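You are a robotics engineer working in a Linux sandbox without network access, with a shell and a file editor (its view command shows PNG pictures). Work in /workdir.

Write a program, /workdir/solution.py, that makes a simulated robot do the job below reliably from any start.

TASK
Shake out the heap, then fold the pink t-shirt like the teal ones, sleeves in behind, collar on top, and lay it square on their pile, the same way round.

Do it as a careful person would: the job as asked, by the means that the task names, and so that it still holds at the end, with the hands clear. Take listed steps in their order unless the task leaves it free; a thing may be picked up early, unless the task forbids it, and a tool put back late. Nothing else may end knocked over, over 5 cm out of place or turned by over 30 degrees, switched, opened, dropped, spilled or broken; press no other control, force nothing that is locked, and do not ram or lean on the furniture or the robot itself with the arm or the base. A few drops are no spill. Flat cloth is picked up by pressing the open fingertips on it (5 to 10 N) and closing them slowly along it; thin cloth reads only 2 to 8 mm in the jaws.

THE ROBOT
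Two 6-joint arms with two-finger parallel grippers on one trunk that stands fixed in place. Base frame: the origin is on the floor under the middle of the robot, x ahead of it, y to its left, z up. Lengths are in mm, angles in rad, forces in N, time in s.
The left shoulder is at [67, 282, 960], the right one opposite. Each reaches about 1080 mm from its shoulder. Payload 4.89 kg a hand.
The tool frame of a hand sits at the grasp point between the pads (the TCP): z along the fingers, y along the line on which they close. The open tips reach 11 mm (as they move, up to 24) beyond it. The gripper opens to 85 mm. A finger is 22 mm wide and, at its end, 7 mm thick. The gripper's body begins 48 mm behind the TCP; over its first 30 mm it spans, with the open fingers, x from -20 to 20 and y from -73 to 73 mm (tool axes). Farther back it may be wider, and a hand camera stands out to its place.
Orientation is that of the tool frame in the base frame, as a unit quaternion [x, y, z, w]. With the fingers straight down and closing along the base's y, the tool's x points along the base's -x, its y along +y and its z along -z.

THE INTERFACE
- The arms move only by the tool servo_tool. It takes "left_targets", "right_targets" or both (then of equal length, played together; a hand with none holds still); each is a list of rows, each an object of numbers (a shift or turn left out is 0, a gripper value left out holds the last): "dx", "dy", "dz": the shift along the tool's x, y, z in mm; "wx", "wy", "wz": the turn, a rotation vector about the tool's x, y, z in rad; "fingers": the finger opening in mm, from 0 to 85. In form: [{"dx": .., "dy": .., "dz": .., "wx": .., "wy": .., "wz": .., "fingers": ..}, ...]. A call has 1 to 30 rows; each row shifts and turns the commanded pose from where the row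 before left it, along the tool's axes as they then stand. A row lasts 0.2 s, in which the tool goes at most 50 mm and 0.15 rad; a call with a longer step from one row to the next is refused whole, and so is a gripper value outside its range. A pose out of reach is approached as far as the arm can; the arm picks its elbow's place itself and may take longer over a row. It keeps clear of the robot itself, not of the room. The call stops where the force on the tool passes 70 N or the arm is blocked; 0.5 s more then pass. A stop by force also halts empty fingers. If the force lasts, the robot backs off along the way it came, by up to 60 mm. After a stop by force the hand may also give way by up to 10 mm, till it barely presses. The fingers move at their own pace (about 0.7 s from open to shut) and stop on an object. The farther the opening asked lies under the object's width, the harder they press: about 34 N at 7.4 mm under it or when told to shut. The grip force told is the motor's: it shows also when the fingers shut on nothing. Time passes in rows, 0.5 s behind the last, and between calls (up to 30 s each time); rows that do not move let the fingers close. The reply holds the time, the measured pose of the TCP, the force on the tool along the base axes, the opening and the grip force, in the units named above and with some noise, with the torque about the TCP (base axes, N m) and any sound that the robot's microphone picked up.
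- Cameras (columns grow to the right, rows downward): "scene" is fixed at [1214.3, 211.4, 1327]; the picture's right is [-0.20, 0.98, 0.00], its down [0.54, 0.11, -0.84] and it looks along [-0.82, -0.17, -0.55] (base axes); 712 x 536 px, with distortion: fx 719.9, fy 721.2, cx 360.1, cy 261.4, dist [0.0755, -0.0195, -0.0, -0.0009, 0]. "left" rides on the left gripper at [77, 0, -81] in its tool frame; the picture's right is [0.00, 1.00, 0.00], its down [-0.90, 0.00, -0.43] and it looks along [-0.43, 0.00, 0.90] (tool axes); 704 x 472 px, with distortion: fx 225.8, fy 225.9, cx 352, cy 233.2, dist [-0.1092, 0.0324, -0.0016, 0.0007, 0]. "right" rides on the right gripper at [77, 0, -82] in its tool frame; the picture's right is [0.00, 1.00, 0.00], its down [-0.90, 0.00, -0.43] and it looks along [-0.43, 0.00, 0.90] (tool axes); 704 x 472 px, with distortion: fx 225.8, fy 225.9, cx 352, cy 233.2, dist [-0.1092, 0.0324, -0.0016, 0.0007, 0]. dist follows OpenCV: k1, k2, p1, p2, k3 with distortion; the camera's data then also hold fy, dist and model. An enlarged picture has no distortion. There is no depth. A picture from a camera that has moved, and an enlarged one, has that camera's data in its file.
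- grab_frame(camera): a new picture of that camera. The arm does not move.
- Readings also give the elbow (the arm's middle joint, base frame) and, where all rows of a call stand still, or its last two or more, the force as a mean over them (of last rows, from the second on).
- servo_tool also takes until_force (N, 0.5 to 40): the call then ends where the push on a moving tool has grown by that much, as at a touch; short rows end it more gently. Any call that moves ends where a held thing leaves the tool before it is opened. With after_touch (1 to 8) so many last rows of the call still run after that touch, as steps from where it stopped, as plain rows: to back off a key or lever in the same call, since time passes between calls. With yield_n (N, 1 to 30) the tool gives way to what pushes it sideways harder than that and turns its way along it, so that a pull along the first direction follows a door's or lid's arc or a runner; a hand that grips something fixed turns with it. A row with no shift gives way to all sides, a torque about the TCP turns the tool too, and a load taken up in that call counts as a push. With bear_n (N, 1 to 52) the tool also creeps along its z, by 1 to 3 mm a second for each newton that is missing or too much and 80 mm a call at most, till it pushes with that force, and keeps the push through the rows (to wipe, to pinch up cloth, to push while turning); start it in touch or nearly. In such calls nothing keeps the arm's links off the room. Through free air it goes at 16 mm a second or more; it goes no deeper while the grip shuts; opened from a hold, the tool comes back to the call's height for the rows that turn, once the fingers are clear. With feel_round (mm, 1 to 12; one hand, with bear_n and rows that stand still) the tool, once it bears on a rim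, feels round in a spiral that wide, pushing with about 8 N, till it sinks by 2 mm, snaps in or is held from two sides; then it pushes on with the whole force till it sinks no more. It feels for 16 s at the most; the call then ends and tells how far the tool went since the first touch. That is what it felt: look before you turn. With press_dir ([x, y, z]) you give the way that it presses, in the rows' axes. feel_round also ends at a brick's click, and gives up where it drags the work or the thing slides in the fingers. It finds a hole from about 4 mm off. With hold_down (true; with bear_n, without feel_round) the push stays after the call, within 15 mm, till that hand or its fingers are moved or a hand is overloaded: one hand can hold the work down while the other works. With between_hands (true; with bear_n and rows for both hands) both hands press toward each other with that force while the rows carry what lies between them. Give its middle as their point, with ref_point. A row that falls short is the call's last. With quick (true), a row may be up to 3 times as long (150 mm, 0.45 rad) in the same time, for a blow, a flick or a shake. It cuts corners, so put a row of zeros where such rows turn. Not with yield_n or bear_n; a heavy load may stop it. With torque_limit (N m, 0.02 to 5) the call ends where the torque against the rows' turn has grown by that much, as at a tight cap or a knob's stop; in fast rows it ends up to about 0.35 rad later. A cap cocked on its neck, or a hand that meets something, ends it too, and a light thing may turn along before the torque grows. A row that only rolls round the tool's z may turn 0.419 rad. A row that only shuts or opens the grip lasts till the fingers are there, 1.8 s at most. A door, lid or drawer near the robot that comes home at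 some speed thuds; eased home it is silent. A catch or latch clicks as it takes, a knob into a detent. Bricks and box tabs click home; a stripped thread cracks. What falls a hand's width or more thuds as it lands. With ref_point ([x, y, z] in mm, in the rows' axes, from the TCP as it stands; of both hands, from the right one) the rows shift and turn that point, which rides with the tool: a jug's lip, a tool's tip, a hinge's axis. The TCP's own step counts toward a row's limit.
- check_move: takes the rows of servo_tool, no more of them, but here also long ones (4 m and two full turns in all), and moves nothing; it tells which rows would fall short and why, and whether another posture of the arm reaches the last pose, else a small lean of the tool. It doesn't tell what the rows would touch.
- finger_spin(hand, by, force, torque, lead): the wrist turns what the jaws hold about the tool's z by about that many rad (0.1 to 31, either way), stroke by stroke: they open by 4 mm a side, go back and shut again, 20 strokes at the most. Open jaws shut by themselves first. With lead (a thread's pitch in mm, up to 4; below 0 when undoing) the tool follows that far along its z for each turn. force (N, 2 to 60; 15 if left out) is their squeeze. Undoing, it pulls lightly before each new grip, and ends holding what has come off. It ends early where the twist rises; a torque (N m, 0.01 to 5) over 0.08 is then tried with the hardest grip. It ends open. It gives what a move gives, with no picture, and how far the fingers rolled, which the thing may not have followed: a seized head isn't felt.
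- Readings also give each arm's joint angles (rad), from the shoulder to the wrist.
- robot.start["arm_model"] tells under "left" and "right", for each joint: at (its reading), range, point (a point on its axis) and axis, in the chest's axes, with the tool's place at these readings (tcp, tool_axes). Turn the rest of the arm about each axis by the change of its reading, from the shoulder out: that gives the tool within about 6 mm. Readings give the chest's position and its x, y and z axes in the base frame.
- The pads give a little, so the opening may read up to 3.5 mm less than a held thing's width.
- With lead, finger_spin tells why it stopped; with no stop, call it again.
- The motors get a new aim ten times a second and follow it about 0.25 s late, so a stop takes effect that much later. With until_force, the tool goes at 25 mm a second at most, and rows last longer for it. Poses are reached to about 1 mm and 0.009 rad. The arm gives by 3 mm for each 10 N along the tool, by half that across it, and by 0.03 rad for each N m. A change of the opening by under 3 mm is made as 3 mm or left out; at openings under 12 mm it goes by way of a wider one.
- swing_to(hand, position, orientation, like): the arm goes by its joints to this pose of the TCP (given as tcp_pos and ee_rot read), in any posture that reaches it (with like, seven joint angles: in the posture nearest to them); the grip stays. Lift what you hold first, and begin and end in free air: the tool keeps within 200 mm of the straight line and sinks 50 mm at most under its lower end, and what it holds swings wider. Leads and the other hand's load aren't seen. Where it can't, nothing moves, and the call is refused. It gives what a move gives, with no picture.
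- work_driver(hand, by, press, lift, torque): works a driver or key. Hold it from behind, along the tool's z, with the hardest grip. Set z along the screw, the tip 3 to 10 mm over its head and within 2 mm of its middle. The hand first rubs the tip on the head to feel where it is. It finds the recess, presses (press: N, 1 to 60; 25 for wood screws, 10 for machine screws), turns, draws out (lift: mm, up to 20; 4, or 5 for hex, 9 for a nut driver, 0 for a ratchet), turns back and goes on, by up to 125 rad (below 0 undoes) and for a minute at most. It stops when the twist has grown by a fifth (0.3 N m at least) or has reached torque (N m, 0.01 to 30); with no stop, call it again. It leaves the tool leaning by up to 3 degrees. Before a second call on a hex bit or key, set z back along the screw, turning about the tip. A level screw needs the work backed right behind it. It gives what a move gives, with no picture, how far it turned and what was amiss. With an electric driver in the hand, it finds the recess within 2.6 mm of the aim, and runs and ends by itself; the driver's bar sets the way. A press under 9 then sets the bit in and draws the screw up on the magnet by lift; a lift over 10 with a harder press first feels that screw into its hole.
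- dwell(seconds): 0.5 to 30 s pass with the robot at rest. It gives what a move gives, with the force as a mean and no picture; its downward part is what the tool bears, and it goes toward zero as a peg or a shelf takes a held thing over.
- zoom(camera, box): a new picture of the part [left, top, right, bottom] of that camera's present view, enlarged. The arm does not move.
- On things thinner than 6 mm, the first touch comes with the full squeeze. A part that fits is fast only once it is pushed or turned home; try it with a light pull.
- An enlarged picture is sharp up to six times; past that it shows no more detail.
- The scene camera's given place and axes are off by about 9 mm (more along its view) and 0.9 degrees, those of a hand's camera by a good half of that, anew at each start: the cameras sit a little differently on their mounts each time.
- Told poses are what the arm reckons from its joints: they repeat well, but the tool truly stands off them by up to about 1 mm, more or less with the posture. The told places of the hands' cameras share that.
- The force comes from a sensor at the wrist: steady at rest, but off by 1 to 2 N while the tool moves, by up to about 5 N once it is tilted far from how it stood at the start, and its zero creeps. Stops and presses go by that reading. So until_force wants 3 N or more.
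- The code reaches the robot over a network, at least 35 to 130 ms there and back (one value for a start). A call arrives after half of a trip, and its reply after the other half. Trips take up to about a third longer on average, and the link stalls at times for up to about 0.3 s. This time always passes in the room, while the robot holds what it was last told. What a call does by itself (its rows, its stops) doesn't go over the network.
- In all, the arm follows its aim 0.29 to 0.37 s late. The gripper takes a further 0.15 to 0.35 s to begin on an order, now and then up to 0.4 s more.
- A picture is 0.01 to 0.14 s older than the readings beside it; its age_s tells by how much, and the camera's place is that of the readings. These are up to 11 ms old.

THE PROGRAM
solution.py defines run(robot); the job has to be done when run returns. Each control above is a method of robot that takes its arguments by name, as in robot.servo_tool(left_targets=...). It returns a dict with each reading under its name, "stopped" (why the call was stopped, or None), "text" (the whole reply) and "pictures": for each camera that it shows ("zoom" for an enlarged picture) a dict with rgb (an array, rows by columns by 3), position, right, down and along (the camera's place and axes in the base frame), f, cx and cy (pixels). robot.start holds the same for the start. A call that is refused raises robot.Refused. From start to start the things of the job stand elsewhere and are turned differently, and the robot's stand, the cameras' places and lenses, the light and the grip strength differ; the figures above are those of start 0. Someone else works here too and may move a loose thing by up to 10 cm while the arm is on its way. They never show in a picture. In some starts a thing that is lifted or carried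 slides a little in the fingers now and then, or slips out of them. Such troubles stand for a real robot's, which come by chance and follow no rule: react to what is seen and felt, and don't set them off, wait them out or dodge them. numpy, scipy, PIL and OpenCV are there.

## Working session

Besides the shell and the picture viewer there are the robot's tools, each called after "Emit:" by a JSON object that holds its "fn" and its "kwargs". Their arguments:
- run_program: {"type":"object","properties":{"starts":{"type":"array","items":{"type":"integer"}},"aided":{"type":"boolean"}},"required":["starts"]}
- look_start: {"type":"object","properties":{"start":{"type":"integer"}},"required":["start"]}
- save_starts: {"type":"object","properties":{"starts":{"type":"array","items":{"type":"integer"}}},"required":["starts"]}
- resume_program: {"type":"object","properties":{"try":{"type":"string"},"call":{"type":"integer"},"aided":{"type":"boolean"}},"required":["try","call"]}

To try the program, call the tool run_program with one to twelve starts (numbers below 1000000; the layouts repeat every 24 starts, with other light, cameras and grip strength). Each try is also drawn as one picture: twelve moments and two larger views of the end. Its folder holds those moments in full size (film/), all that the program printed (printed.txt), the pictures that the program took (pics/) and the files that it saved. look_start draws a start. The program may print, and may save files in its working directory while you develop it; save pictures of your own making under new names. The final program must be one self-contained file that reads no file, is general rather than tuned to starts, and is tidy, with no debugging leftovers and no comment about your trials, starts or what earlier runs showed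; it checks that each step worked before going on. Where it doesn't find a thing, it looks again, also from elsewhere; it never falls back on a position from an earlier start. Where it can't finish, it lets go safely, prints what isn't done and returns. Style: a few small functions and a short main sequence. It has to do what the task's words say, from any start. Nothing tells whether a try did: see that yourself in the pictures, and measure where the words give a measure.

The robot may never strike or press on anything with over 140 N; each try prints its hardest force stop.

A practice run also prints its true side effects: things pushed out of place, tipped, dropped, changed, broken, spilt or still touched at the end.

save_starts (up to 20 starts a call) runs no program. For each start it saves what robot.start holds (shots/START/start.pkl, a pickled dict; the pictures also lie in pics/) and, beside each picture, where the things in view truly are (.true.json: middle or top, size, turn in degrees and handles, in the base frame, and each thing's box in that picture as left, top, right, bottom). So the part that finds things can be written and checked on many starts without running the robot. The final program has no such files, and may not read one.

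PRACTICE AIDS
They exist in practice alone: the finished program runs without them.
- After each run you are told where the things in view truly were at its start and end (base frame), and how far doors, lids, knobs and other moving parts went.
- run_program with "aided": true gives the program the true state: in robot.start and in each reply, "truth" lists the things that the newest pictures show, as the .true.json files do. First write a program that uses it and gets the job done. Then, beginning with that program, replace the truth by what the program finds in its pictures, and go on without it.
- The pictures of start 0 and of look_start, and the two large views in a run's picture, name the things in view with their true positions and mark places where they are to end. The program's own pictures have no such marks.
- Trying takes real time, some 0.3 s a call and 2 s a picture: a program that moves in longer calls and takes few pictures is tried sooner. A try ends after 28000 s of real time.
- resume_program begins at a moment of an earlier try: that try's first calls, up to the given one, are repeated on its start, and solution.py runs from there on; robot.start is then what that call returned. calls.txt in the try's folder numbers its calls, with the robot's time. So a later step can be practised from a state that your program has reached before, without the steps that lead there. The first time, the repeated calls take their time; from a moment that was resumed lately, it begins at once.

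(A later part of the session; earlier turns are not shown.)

View /tmp/m27.png

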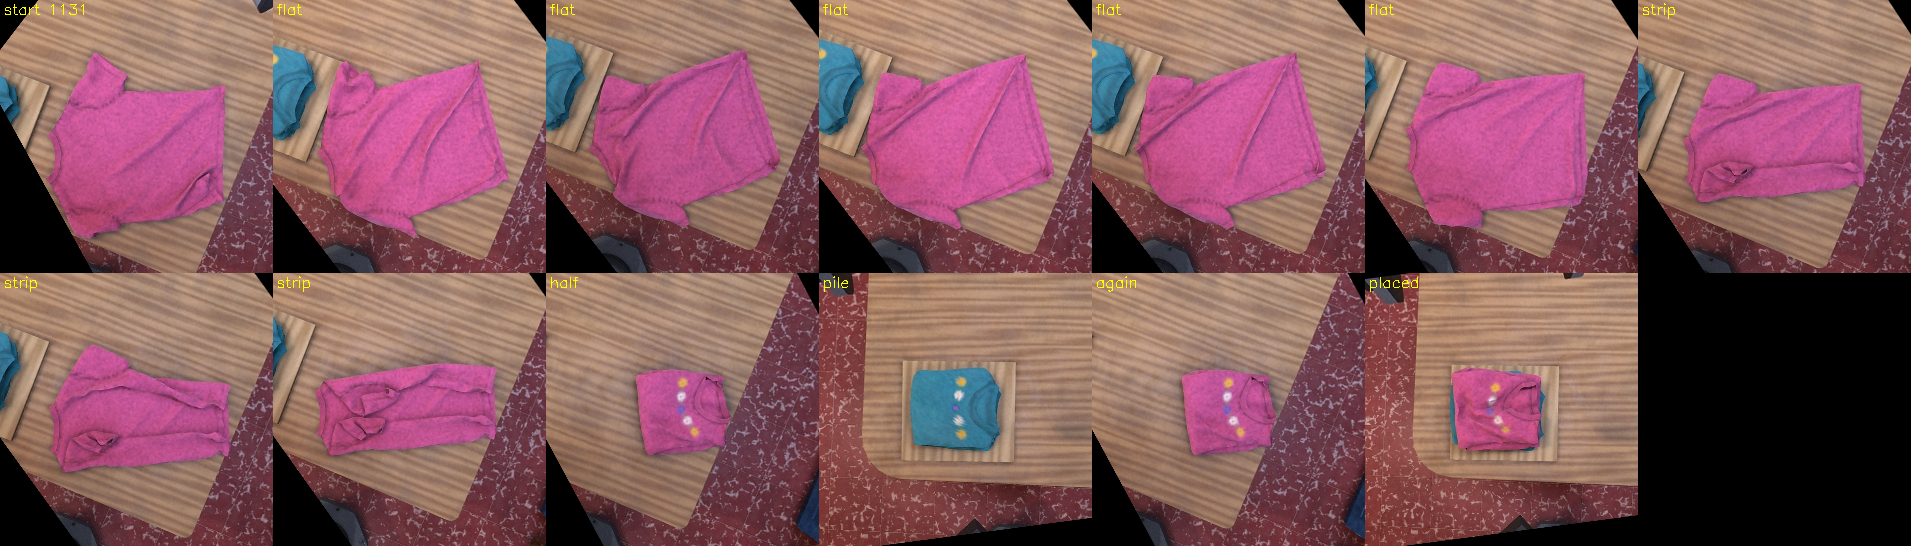

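View /workdir/runs/028_start1130/film.png

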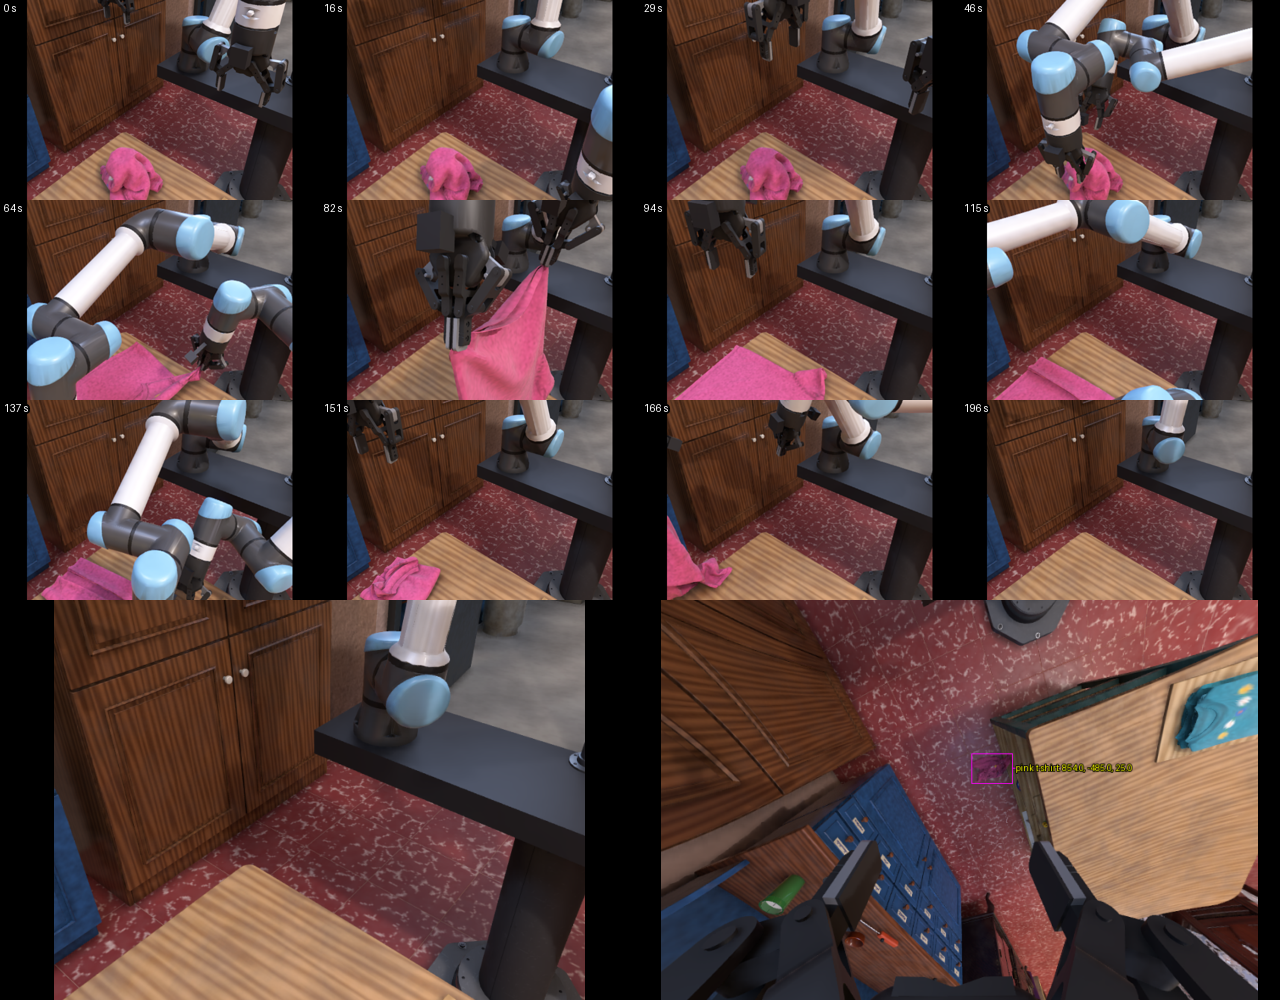

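```bash
cd /workdir; grep -v "glance\|undist\|zoom\|grab" runs/027_start1131/log.txt | cut -c1-210 | sed -n 3,48p;  grep -E "FIRST|MOVE|measure|LANE" runs/027_start1131/log.txt runs/024_start1131/log.txt -h| cut -c1-200 | head -30
```

```text
PILE [299.4 767.9] 137.8
1 t 96.1 dt2 rows 1 l:[687.0, 495.9, 1177.0] F[0.7, 0.2, -0.1] w70.4 g0.2 r:[472.2, -292.6, 1081.1] F[-0.4, 0.3, -0.3] w70.7 g0.0 
LOOK start 2 at 607 586 739 1.187 area 112583 print 0 left
measure [780 503] 171.0 L 399 W 247 all 395 
STEP spread
FIRST [728 526] rel 35
MOVE cost 6.6 [('r', [715, 406], [694, 402], 'lean0.8', 'twist0.00'), ('l', [804, 613], [728, 655], 'lean0.0', 'twist0.00')]
4 t 103.0 dt4 rows 7 l:[819.8, 606.7, 894.3] F[-0.5, 0.3, 1.3] w34.3 g0.0 r:[724.9, 382.6, 885.9] F[-0.2, 3.0, 0.9] w33.7 g0.0 
6 t 105.7 dt3 rows 4 l:[819.1, 606.8, 782.2] F[-0.2, 0.4, 0.5] w34.3 g0.1 r:[725.7, 383.2, 779.1] F[0.2, 4.0, -0.3] w33.7 g0.0 
7 t 106.8 dt4 rows 2 l:[820.1, 606.7, 764.7] F[-1.1, -0.2, 6.4] w34.9 g1.1 r:[724.4, 385.0, 764.6] F[-0.6, 3.1, 8.6] w34.0 g0.8 
8 t 108.1 dt6 rows 3 l:[805.0, 613.0, 765.5] F[0.5, -0.4, 6.6] w2.0 g27.3 r:[709.9, 390.2, 765.4] F[1.8, 2.2, 8.0] w2.4 g26.9 
9 t 109.0 dt5 rows 1 l:[805.0, 613.0, 765.5] F[0.7, -0.5, 6.2] w2.0 g26.8 r:[709.9, 390.2, 765.4] F[1.7, 2.6, 8.0] w2.4 g26.6 
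10 t 112.9 dt23 rows 16 l:[350.0, 696.1, 1203.8] F[0.1, -0.3, 0.1] w2.0 g26.7 r:[322.3, 438.4, 1196.4] F[-0.3, 3.5, -1.0] w2.0 g27.4 
11 t 114.5 dt7 rows 4 l:[351.6, 709.2, 1202.7] F[-0.5, -3.0, 0.3] w2.0 g27.1 r:[324.6, 425.9, 1196.5] F[0.4, 5.7, -1.0] w2.0 g27.0 stopped in row 3 (left hand): the force on the tool changed by as much as was a
span 276
12 t 115.4 dt5 rows 20 l:[348.0, 709.1, 1202.2] F[-0.5, -2.9, 0.5] w2.0 g27.1 r:[321.7, 427.3, 1195.1] F[0.0, 5.7, -1.3] w2.0 g26.7 stopped in row 2 (left hand): the arm was blocked (arm near the other arm); th
13 t 116.5 dt7 rows 19 l:[326.3, 710.1, 1183.3] F[-0.8, -2.3, -0.4] w2.0 g26.7 r:[301.0, 430.2, 1178.4] F[-0.3, 5.3, -1.3] w2.0 g26.7 stopped in row 3 (left hand): the arm was blocked (arm near the other arm); 
14 t 120.6 dt21 rows 17 l:[729.4, 645.6, 775.8] F[-0.5, -0.3, 1.5] w2.0 g26.9 r:[686.7, 392.7, 771.0] F[-0.6, 4.3, 1.9] w2.0 g26.6 
15 t 122.1 dt7 rows 1 l:[729.3, 645.9, 775.9] F[-0.4, 0.5, 1.0] w26.0 g0.1 r:[687.7, 392.3, 770.5] F[0.3, 3.3, 3.2] w26.0 g0.0 
16 t 124.1 dt7 rows 2 l:[729.6, 646.3, 892.7] F[-0.3, 0.5, 0.5] w26.0 g0.1 r:[687.0, 392.4, 887.4] F[-0.3, 3.7, 0.3] w26.0 g0.0 
17 t 126.4 dt3 rows 7 l:[538.9, 552.3, 1178.3] F[-0.4, 0.0, 0.8] w70.4 g0.0 r:[470.6, -293.9, 1085.6] F[-0.5, -0.1, 0.4] w70.4 g0.1 
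LOOK flat 18 at 547 556 739 1.187 area 112137 print 0 left
measure [730 514] 173.0 L 392 W 281 all 410 flat
STEP spread
FIRST [728 526] rel 35
MOVE cost 7.4 [('r', [697, 402], [697, 401], 'lean0.8', 'twist0.00'), ('l', [729, 642], [728, 655], 'lean0.0', 'twist0.00')]
20 t 134.2 dt7 rows 7 l:[748.4, 640.9, 894.9] F[-0.4, 0.3, 1.3] w34.3 g0.1 r:[711.8, 381.4, 889.1] F[-0.2, 3.7, 0.4] w34.3 g0.1 
22 t 136.9 dt6 rows 4 l:[747.7, 641.8, 781.8] F[-0.3, 0.4, 0.5] w34.3 g0.1 r:[712.9, 381.9, 779.9] F[-0.3, 3.6, -0.5] w34.3 g0.1 
23 t 138.0 dt4 rows 2 l:[747.5, 640.3, 765.1] F[-0.4, -0.1, 7.1] w34.9 g0.4 r:[712.5, 384.0, 765.1] F[-1.0, 1.7, 9.0] w34.9 g1.4 
24 t 139.5 dt8 rows 3 l:[730.5, 642.4, 766.5] F[1.2, -0.4, 6.7] w1.5 g27.1 r:[696.7, 384.8, 765.4] F[1.5, 2.6, 8.0] w1.5 g26.3 
25 t 140.4 dt5 rows 1 l:[730.5, 642.3, 766.5] F[1.0, -0.3, 6.5] w1.5 g26.7 r:[696.6, 384.8, 765.4] F[1.5, 2.6, 8.2] w1.5 g26.7 
26 t 144.1 dt16 rows 15 l:[350.4, 693.9, 1202.8] F[0.0, 0.2, 0.9] w1.5 g26.9 r:[321.4, 438.9, 1193.4] F[0.4, 3.5, -0.7] w1.5 g26.8 
27 t 146.0 dt8 rows 4 l:[352.7, 714.2, 1202.8] F[-0.4, -2.5, 0.4] w1.5 g27.1 r:[323.7, 419.3, 1193.6] F[0.3, 5.3, -1.1] w1.5 g27.0 stopped in row 4 (left hand): the force on the tool changed by as much as was a
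span 288
28 t 147.1 dt5 rows 20 l:[319.3, 716.9, 1190.5] F[-0.1, -2.2, 0.6] w1.5 g27.2 r:[277.2, 426.2, 1181.7] F[0.2, 4.6, -1.2] w1.5 g27.1 
29 t 151.4 dt21 rows 18 l:[731.7, 652.2, 776.1] F[-0.7, -0.2, 1.1] w1.5 g27.2 r:[687.0, 386.0, 767.9] F[-1.0, 4.4, 2.4] w1.5 g26.8 
30 t 152.9 dt8 rows 1 l:[731.2, 652.2, 775.9] F[-0.3, 0.1, 1.1] w25.7 g0.2 r:[687.1, 386.2, 769.0] F[-0.2, 4.2, 4.0] w26.0 g0.0 
31 t 154.8 dt7 rows 2 l:[730.8, 652.2, 893.8] F[-0.4, 0.1, 0.7] w25.7 g0.1 r:[687.8, 386.3, 883.9] F[0.1, 3.6, 0.3] w25.7 g0.1 
32 t 157.9 dt2 rows 7 l:[537.8, 552.2, 1177.4] F[-0.1, 0.3, 0.7] w70.7 g0.1 r:[472.2, -294.2, 1084.7] F[-0.5, 0.1, -0.6] w70.4 g0.0 
LOOK flat 33 at 547 534 739 1.187 area 107257 print 0 left
measure [736 523] 178.0 L 392 W 283 all 371 flat
STEP spread
FIRST [728 526] rel 35
MOVE cost 11.1 [('r', [704, 415], [697, 401], 'lean0.8', 'twist-0.35'), ('l', [727, 646], [728, 655], 'lean0.0', 'twist-0.00')]
35 t 165.6 dt7 rows 7 l:[744.2, 645.9, 895.2] F[-0.3, 0.2, 0.8] w33.7 g0.1 r:[714.3, 389.4, 885.9] F[-0.6, 4.0, 0.1] w34.3 g0.0 
37 t 168.3 dt8 rows 4 l:[744.3, 646.0, 782.8] F[-0.2, 0.3, 0.9] w33.7 g0.1 r:[712.6, 390.9, 777.9] F[-0.4, 3.8, 0.5] w34.3 g0.0 
measure [780 503] 171.0 L 399 W 247 all 395 
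FIRST [728 526] rel 35
MOVE cost 6.6 [('r', [715, 406], [694, 402], 'lean0.8', 'twist0.00'), ('l', [804, 613], [728, 655], 'lean0.0', 'twist0.00')]
12 t 115.4 dt5 rows 20 l:[348.0, 709.1, 1202.2] F[-0.5, -2.9, 0.5] w2.0 g27.1 r:[321.7, 427.3, 1195.1] F[0.0, 5.7, -1.3] w2.0 g26.7 stopped in row 2 (left hand): the arm was blocked (arm near the othe
13 t 116.5 dt7 rows 19 l:[326.3, 710.1, 1183.3] F[-0.8, -2.3, -0.4] w2.0 g26.7 r:[301.0, 430.2, 1178.4] F[-0.3, 5.3, -1.3] w2.0 g26.7 stopped in row 3 (left hand): the arm was blocked (arm near the ot
measure [730 514] 173.0 L 392 W 281 all 410 flat
FIRST [728 526] rel 35
MOVE cost 7.4 [('r', [697, 402], [697, 401], 'lean0.8', 'twist0.00'), ('l', [729, 642], [728, 655], 'lean0.0', 'twist0.00')]
measure [736 523] 178.0 L 392 W 283 all 371 flat
FIRST [728 526] rel 35
MOVE cost 11.1 [('r', [704, 415], [697, 401], 'lean0.8', 'twist-0.35'), ('l', [727, 646], [728, 655], 'lean0.0', 'twist-0.00')]
measure [729 521] 175.5 L 397 W 288 all 375 flat
FIRST [728 526] rel 35
MOVE cost 10.8 [('r', [694, 411], [697, 401], 'lean0.8', 'twist-0.35'), ('l', [726, 648], [728, 655], 'lean0.0', 'twist0.00')]
measure [729 521] 175.5 L 393 W 289 all 370 flat
MOVE cost 9.1 [('r', [691, 406], [711, 345], 'lean0.6', 'twist-0.35'), ('l', [728, 650], [807, 582], 'lean0.0', 'twist0.00')]
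measure [775 455] 162.5 L 398 W 292 all 370 flat
MOVE cost 2.3 [('l', [673, 358], [699, 437], 'lean0.2', 'twist0.00'), ('r', [471, 422], [494, 494], 'lean0.4', 'twist0.35')]
measure [786 485] 163.0 L 398 W 229 all 281 
MOVE cost 0.0 [('l', [777, 585], [737, 498], 'lean0.0', 'twist0.00')]
measure [777 458] 163.0 L 397 W 174 all 276 
MOVE cost 0.0 [('l', [561, 695], [509, 532], 'lean0.0', 'twist0.00')]
measure [777 459] 163.5 L 397 W 174 all 184 
MOVE cost 3.6 [('r', [421, 497], [723, 406], 'lean0.4', 'twist0.00'), ('l', [447, 620], [770, 531], 'lean0.0', 'twist0.00')]
MOVE cost 0.0 [('l', [620, 512], [233, 827], 'lean0.0', 'twist0.00')]
LANE [774 458] 158 rel 20
FIRST [708 355] rel -10
MOVE cost 3.6 [('r', [638, 409], [375, 439], 'lean0.6', 'twist-0.50'), ('l', [620, 584], [710, 699], 'lean0.0', 'twist0.00')]
measure [678 381] 129.8 L 271 W 298 all 443 open 
MOVE cost 3.2 [('r', [570, 318], [701, 336], 'lean0.2', 'twist0.00'), ('l', [760, 481], [807, 595], 'lean0.0', 'twist0.00')]
```

```bash
cd /workdir && wc -l src/* && cat dev/build.sh && cat src/a_core.py src/b_plan.py
```

```text
  218 src/a_core.py
  106 src/b_plan.py
  115 src/c_see.py
  360 src/d_job.py
  436 src/e_steps.py
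   63 src/z_dbg.py
 1298 total
cd /workdir/src; cat a_core.py b_plan.py c_see.py d_job.py e_steps.py > ../solution.py
[ "$1" = clean ] || cat z_dbg.py >> ../solution.py
"""Shakes out the pink T-shirt, folds it like the teal ones and lays it on their pile.

Lengths are in mm and angles in rad, in the robot's base frame.
"""
import contextlib
import heapq
import itertools

import cv2
import numpy as np
from scipy import ndimage
from scipy.spatial.transform import Rotation

HANDS = ("left", "right")
OTHER = {"left": "right", "right": "left"}
SIDES = (1, -1)                             # left and right
UP = np.array([0.0, 0.0, 1.0])

UPPER_ARM, FOREARM, WRIST_SIDE, WRIST_AHEAD, TOOL = 425.0, 392.0, 134.0, 100.0, 242.0
TIP = 24.5                                  # shut fingertips beyond the TCP
CAMERA = np.array([77.0, 0.0, -81.0])       # in the tool frame
VIEW = [150, 0, 550, 290]                   # the part of a hand's picture that the fingers leave free

HOVER = 130.0                               # empty hands travel this high over the table
HOLDING = 0.35                              # least opening with cloth in the jaws
LENGTH, BODY, SLEEVE = 395.0, 150.0, 235.0  # room that the open shirt needs: length and half widths
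BOARD = 44.0                                # room left round the pile for its board


class Trouble(Exception):
    """A step did not work."""


class OutOfReach(Trouble):
    """The cloth cannot be taken where it lies."""


# ---------------------------------------------------------------- geometry

def norm(v):
    return np.linalg.norm(v, axis=-1)


def unit(v):
    return np.asarray(v, float) / np.maximum(norm(v), 1e-9)[..., None]


def heading(angle):
    return np.stack([np.cos(angle), np.sin(angle)], -1)


def bearing(v):
    return np.arctan2(v[..., 1], v[..., 0])


def across(v):
    """The level direction a quarter turn to the left of v."""
    return np.stack([-v[..., 1], v[..., 0]], -1)


def wrap(angle):
    return (angle + np.pi) % (2 * np.pi) - np.pi


def midway(values):
    return (values.min(0) + values.max(0)) / 2


class Frame:
    """Level coordinates: along a bearing from an origin, and aside to its left."""

    def __init__(self, origin, angle):
        self.origin, self.angle = np.asarray(origin, float), float(angle)
        self.axes = np.array([heading(angle), across(heading(angle))])

    def at(self, along, aside=0.0):
        return self.origin + np.stack(np.broadcast_arrays(along, aside), -1) @ self.axes

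    def of(self, points):
        return (points - self.origin) @ self.axes.T


# ---------------------------------------------------------------- arms

def tool_axes(pose):
    """A pose is the place of the shut fingertips, a yaw, and a level vector by which the fingers lean."""
    pose = np.asarray(pose, float)
    flat = pose.reshape(-1, 6)
    lean = Rotation.from_rotvec(np.c_[flat[:, 5], -flat[:, 4], np.zeros(len(flat))])
    turn = lean * Rotation.from_rotvec(np.outer(flat[:, 3], UP))
    return (turn.as_matrix() * [-1, 1, -1]).reshape(*pose.shape[:-1], 3, 3)


def moved(pose, level=(0, 0), up=0.0, lean=(0, 0)):
    return pose + np.r_[level, up, 0, lean]


class Arm:
    """Where an arm's links are at a pose, with the elbow up."""

    def __init__(self, start, hand):
        self.base = np.add(start["chest position"], start["arm_model"][hand]["point"][0])
        self.inward = -np.sign(self.base[1])

    def distance(self, point):
        return norm(point[..., :2] - self.base[:2])

    def azimuth(self, point):
        side = np.arcsin(WRIST_SIDE / np.maximum(self.distance(point), WRIST_SIDE))
        return bearing(point[..., :2] - self.base[:2]) - self.inward * side

    def upright(self, place, height):
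        return np.r_[place, height, self.azimuth(place), 0, 0]

    def swing(self, a, b, count):
        """Poses from a to b, round the arm's base."""
        poses = np.linspace(a, b, count)
        offsets = np.array([a[:2], b[:2]]) - self.base[:2]
        radii, angles = np.linspace(*norm(offsets), count), np.linspace(*bearing(offsets), count)
        poses[:, :2] = self.base[:2] + radii[:, None] * heading(angles)
        return poses

    def links(self, pose):
        """Returns the room to the nearest limit of the joints (mm) and spheres (x, y, z, r) round the links."""
        axes = tool_axes(pose)
        fingers = axes[..., 2]
        tcp = pose[..., :3] - TIP * fingers
        wrist = tcp - TOOL * fingers
        azimuth = self.azimuth(wrist)
        out = np.stack([np.cos(azimuth), np.sin(azimuth), 0 * azimuth], -1)
        pitch = np.cross(UP, out)
        side, ahead = self.inward * pitch, unit(np.cross(fingers, pitch))
        knuckle = wrist - WRIST_AHEAD * ahead
        span = knuckle - WRIST_SIDE * side - self.base
        cosine = (UPPER_ARM ** 2 + norm(span) ** 2 - FOREARM ** 2) / (2 * UPPER_ARM * norm(span))
        rise = np.arctan2(span[..., 2], (span * out).sum(-1)) + np.arccos(np.clip(cosine, -1, 1))
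        elbow = self.base + UPPER_ARM * (np.cos(rise)[..., None] * out + np.sin(rise)[..., None] * UP)
        roll = np.arctan2((axes[..., 1] * ahead).sum(-1), -(axes[..., 0] * ahead).sum(-1))
        room = np.min([UPPER_ARM + FOREARM - 12 - norm(span), (span * out).sum(-1) - 170,
                       200 * (2.95 - np.abs(roll)), 200 * (3.3 - np.abs(pose[..., 3] - azimuth))], axis=0)
        jaws, body = axes[..., 1], tcp - 65 * fingers
        parts = [(self.base + WRIST_SIDE * side, elbow + WRIST_SIDE * side, 5, 65),
                 (elbow, self.base + span, 6, 52),
                 (knuckle - 70 * side, knuckle - 15 * ahead, 2, 50),
                 (wrist + 10 * ahead, tcp - 110 * fingers, 4, 48),
                 (wrist - 25 * fingers, tcp + axes @ CAMERA, 2, np.array([48, 30])),
                 (body - 42 * jaws, body + 42 * jaws, 2, 28)]
        spheres = [np.concatenate([a + t * (b - a), np.full(a.shape[:-1] + (1,), r)], -1)
                   for a, b, n, radii in parts for t, r in zip(np.linspace(0, 1, n), np.broadcast_to(radii, n))]
        return room, np.stack(spheres, -2)


def gap(a, b):
    """Least distance between two sets of spheres."""
    p, q = a[..., :3], b[..., :3]
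    squares = (p * p).sum(-1)[..., :, None] + (q * q).sum(-1)[..., None, :] - 2 * p @ q.swapaxes(-1, -2)
    return (np.sqrt(np.abs(squares)) - a[..., :, None, 3] - b[..., None, :, 3]).min((-1, -2))


class Rig:
    """Moves the hands through poses in the base frame and keeps the newest readings."""

    def __init__(self, robot):
        self.robot, self.reading = robot, robot.start
        self.arm = {hand: Arm(robot.start, hand) for hand in HANDS}
        self.pose = {hand: self.measured(hand) for hand in HANDS}

    def measured(self, hand):
        axes = Rotation.from_quat(self.reading[hand + "_ee_rot"]).as_matrix()
        tcp, fingers = np.array(self.reading[hand + "_tcp_pos"]), axes[:, 2]
        pose = np.r_[tcp + TIP * fingers, 0.0, unit(fingers[:2]) * np.arccos(np.clip(-fingers[2], -1, 1))]
        upright = tool_axes(pose).T @ axes
        azimuth = self.arm[hand].azimuth(tcp - TOOL * fingers)
        pose[3] = azimuth + wrap(-np.arctan2(upright[1, 0], upright[0, 0]) - azimuth)
        return pose

    def holds(self, hand):
        return self.reading[hand + "_gripper_width"] >= HOLDING

    def push(self, hand):
        return self.reading[hand + "_ft_force"][2]

    def paths(self, ways, step, turn=0.14):
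        """Equally many poses for each hand, from where it is through its waypoints, in short enough steps."""
        ways = {hand: np.vstack([self.pose[hand], way]) for hand, way in ways.items()}
        legs = np.array([np.diff(way, axis=0) for way in ways.values()])
        rows = np.maximum((norm(legs[..., :3]) + TIP * norm(legs[..., 4:])) / step, norm(legs[..., 3:]) / turn)
        counts = np.ceil(rows.max(0) + 1e-6).astype(int)
        return {hand: np.vstack([np.linspace(a, b, n + 1)[1:] for a, b, n in zip(way, way[1:], counts)])
                for hand, way in ways.items()}

    def play(self, paths, fingers=None, **options):
        """Plays equally long lists of poses, one row each. Tells whether the hands got to their ends."""
        rows = {}
        for hand, path in paths.items():
            poses = np.vstack([self.pose[hand], path])
            axes = tool_axes(poses)
            shift = np.einsum("nij,ni->nj", axes[:-1], np.diff(poses[:, :3] - TIP * axes[..., 2], axis=0))
            turn = Rotation.from_matrix(axes[:-1].transpose(0, 2, 1) @ axes[1:]).as_rotvec()
            grip = {} if fingers is None else {"fingers": float(fingers)}
            rows[hand] = [dict(zip(("dx", "dy", "dz", "wx", "wy", "wz"), row), **grip)
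                          for row in np.c_[shift, turn].tolist()]
        for first in range(0, len(path), 30):
            targets = {hand + "_targets": rows[hand][first:first + 30] for hand in rows}
            self.reading = self.robot.servo_tool(**targets, **options)
            aims = {hand: np.array(path[first:first + 30][-1]) for hand, path in paths.items()}
            now = {hand: self.measured(hand) for hand in paths}
            if self.reading["stopped"] or any(norm(now[hand][:3] - aims[hand][:3]) > 12 for hand in paths):
                self.pose.update(now)
                return False
            self.pose.update(aims)
        return True

    def go(self, ways, step=45.0, **options):
        return self.play(self.paths(ways, step), **options)

    def dash(self, ways, **options):
        return self.play(self.paths(ways, 140.0, 0.42), quick=True, **options)


# ---------------------------------------------------------------- choosing postures and routes

TILTS = [(0, 0)] + [(tilt, side) for tilt in (0.2, 0.4, 0.6, 0.8, 1.0) for side in range(12)]
LEANS = np.array([tilt * heading(side * np.pi / 6) for tilt, side in TILTS])     # ahead and left of the yaw
LEVEL = np.array([side % 6 == 0 and tilt < 0.9 for tilt, side in TILTS])         # both fingertips equally high
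BENDS = np.square(LEANS[:, None] - LEANS).sum(-1)
OUT_OF_REACH = 100.0                                                             # cost of a way that can't be gone


def shortfall(margin):
    """Cost of a margin in mm: none from 30 mm on, prohibitive under zero."""
    return np.square(np.maximum(30 - margin, 0) / 30) + np.where(margin < 0, OUT_OF_REACH, 0)


def cheapest(costs):
    """The run of leans, one for each stop, with the least cost. The lean stays while a hand picks up or lets go."""
    total, back = costs[0], []
    for index, cost in enumerate(costs[1:], 1):
        options = total + (2 if 2 < index < len(costs) - 1 else 1e4) * BENDS
        back.append(options.argmin(1))
        total = options.min(1) + cost
    run = [total.argmin()]
    for choice in back[::-1]:
        run.append(choice[run[-1]])
    return total.min(), np.array(run[::-1])


class Way:
    """One hand's stops (x, y, z, yaw) with every lean that it might take at them.

    They are: above the cloth, on it open, on it shut, those of the carry, and above the last of these.
    """

    def __init__(self, arm, stops, floor, penalty):
        ahead = heading(stops[:, 3:])
        leans = LEANS[:, :1] * ahead + LEANS[:, 1:] * across(ahead)
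        self.arm, self.poses = arm, np.concatenate([stops[:, None].repeat(len(LEANS), 1), leans], -1)
        room, self.spheres = arm.links(self.poses)
        clearance = (self.spheres[..., 2] - self.spheres[..., 3] - floor(self.spheres[..., :2])).min(-1)
        self.costs = 0.6 * np.square(LEANS).sum(-1) + shortfall(room) + shortfall(2 * clearance - 10)
        self.costs[1] = np.where(LEVEL, self.costs[1] + penalty, np.inf)
        self.cost, self.run = cheapest(self.costs)

    def chosen(self, values, run):
        return values[np.arange(len(values)), run]

    def beside(self, other, other_run):
        """The cost of both ways and this one's leans, given the other's."""
        distance = gap(self.spheres, other.chosen(other.spheres, other_run)[:, None])
        cost, run = cheapest(self.costs + shortfall(distance))
        return cost + other.chosen(other.costs, other_run).sum(), run


def postures(ways):
    """The cost and the poses of the best of the ways that are offered for one hand or for each of two."""
    best = np.inf, ()
    for choice in sorted(itertools.product(*ways), key=lambda choice: sum(way.cost for way in choice))[:8]:
        cost, runs = sum(way.cost for way in choice), [way.run for way in choice]
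        if cost >= best[0]:
            break
        if len(choice) == 2:
            for turn in (0, 1, 0):
                cost, runs[turn] = choice[turn].beside(choice[1 - turn], runs[1 - turn])
        poses = [way.chosen(way.poses, run) for way, run in zip(choice, runs)]
        rooms, spheres = zip(*(way.arm.links(np.linspace(own[:-1], own[1:], 5)) for way, own in zip(choice, poses)))
        cost += shortfall(8 + min(np.min(rooms), gap(*spheres).min() if len(choice) == 2 else np.inf))
        if cost < best[0]:
            best = cost, poses
    return best


def detours(arm, pose):
    """Poses drawn back, swung outward or raised from a given one."""
    offset = pose[:2] - arm.base[:2]
    for back, outward, up in ((220, 0, 40), (0, 0.4, 0), (250, 0.6, 120), (60, 0, 220)):
        place = arm.base[:2] + max(norm(offset) - back, 430) * heading(bearing(offset) - arm.inward * outward)
        upright = arm.upright(place, pose[2] + up)
        upright[3] += np.clip(pose[3] - arm.azimuth(pose), -2.4, 2.4)
        yield upright if back else np.r_[upright[:4], Frame((0, 0), -arm.inward * outward).at(*pose[4:])]


def route(arms, starts, goals, margin):
    """The quickest list of poses for both hands by which they get to their goals and keep clear of each other."""
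    nodes = [np.array([starts[hand], goals[hand], *detours(arms[hand], starts[hand]),
                       *detours(arms[hand], goals[hand])]) for hand in HANDS]
    rows = [np.maximum(norm(n[:, None, :3] - n[:, :3]) / 130, norm(n[:, None, 3:] - n[:, 3:]) / 0.4) for n in nodes]
    links = [arms[hand].links(np.array([[arms[hand].swing(a, b, 25) for b in own] for a in own]))
             for hand, own in zip(HANDS, nodes)]
    (left_room, left), (right_room, right) = links
    least_gap = min(margin, *(gap(left[i, i, 0], right[i, i, 0]) - 2 for i in (0, 1)))
    usable = [room.min(-1) > min(0, room[0, 0, 0], room[1, 1, 0]) - 4 for room in (left_room, right_room)]
    queue, done = [(0.0, 0.0, [(0, 0)])], set()
    while queue:
        _, cost, steps = heapq.heappop(queue)
        (i, j), (before_i, before_j) = steps[-1], steps[-2:][0]
        if (i, j) in done or gap(left[before_i, i], right[before_j, j]).min() < least_gap:
            continue
        if (i, j) == (1, 1):
            return [{"left": nodes[0][i], "right": nodes[1][j]} for i, j in steps]
        done.add((i, j))
        for k, m in itertools.product(np.flatnonzero(usable[0][i]), np.flatnonzero(usable[1][j])):
            total = cost + 2 + max(rows[0][i, k], rows[1][j, m]) + 0.2 * (rows[0][i, k] + rows[1][j, m])
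            heapq.heappush(queue, (total + max(rows[0][k, 1], rows[1][m, 1]), total, steps + [(k, m)]))
    raise Trouble("the arms find no way round each other")
```

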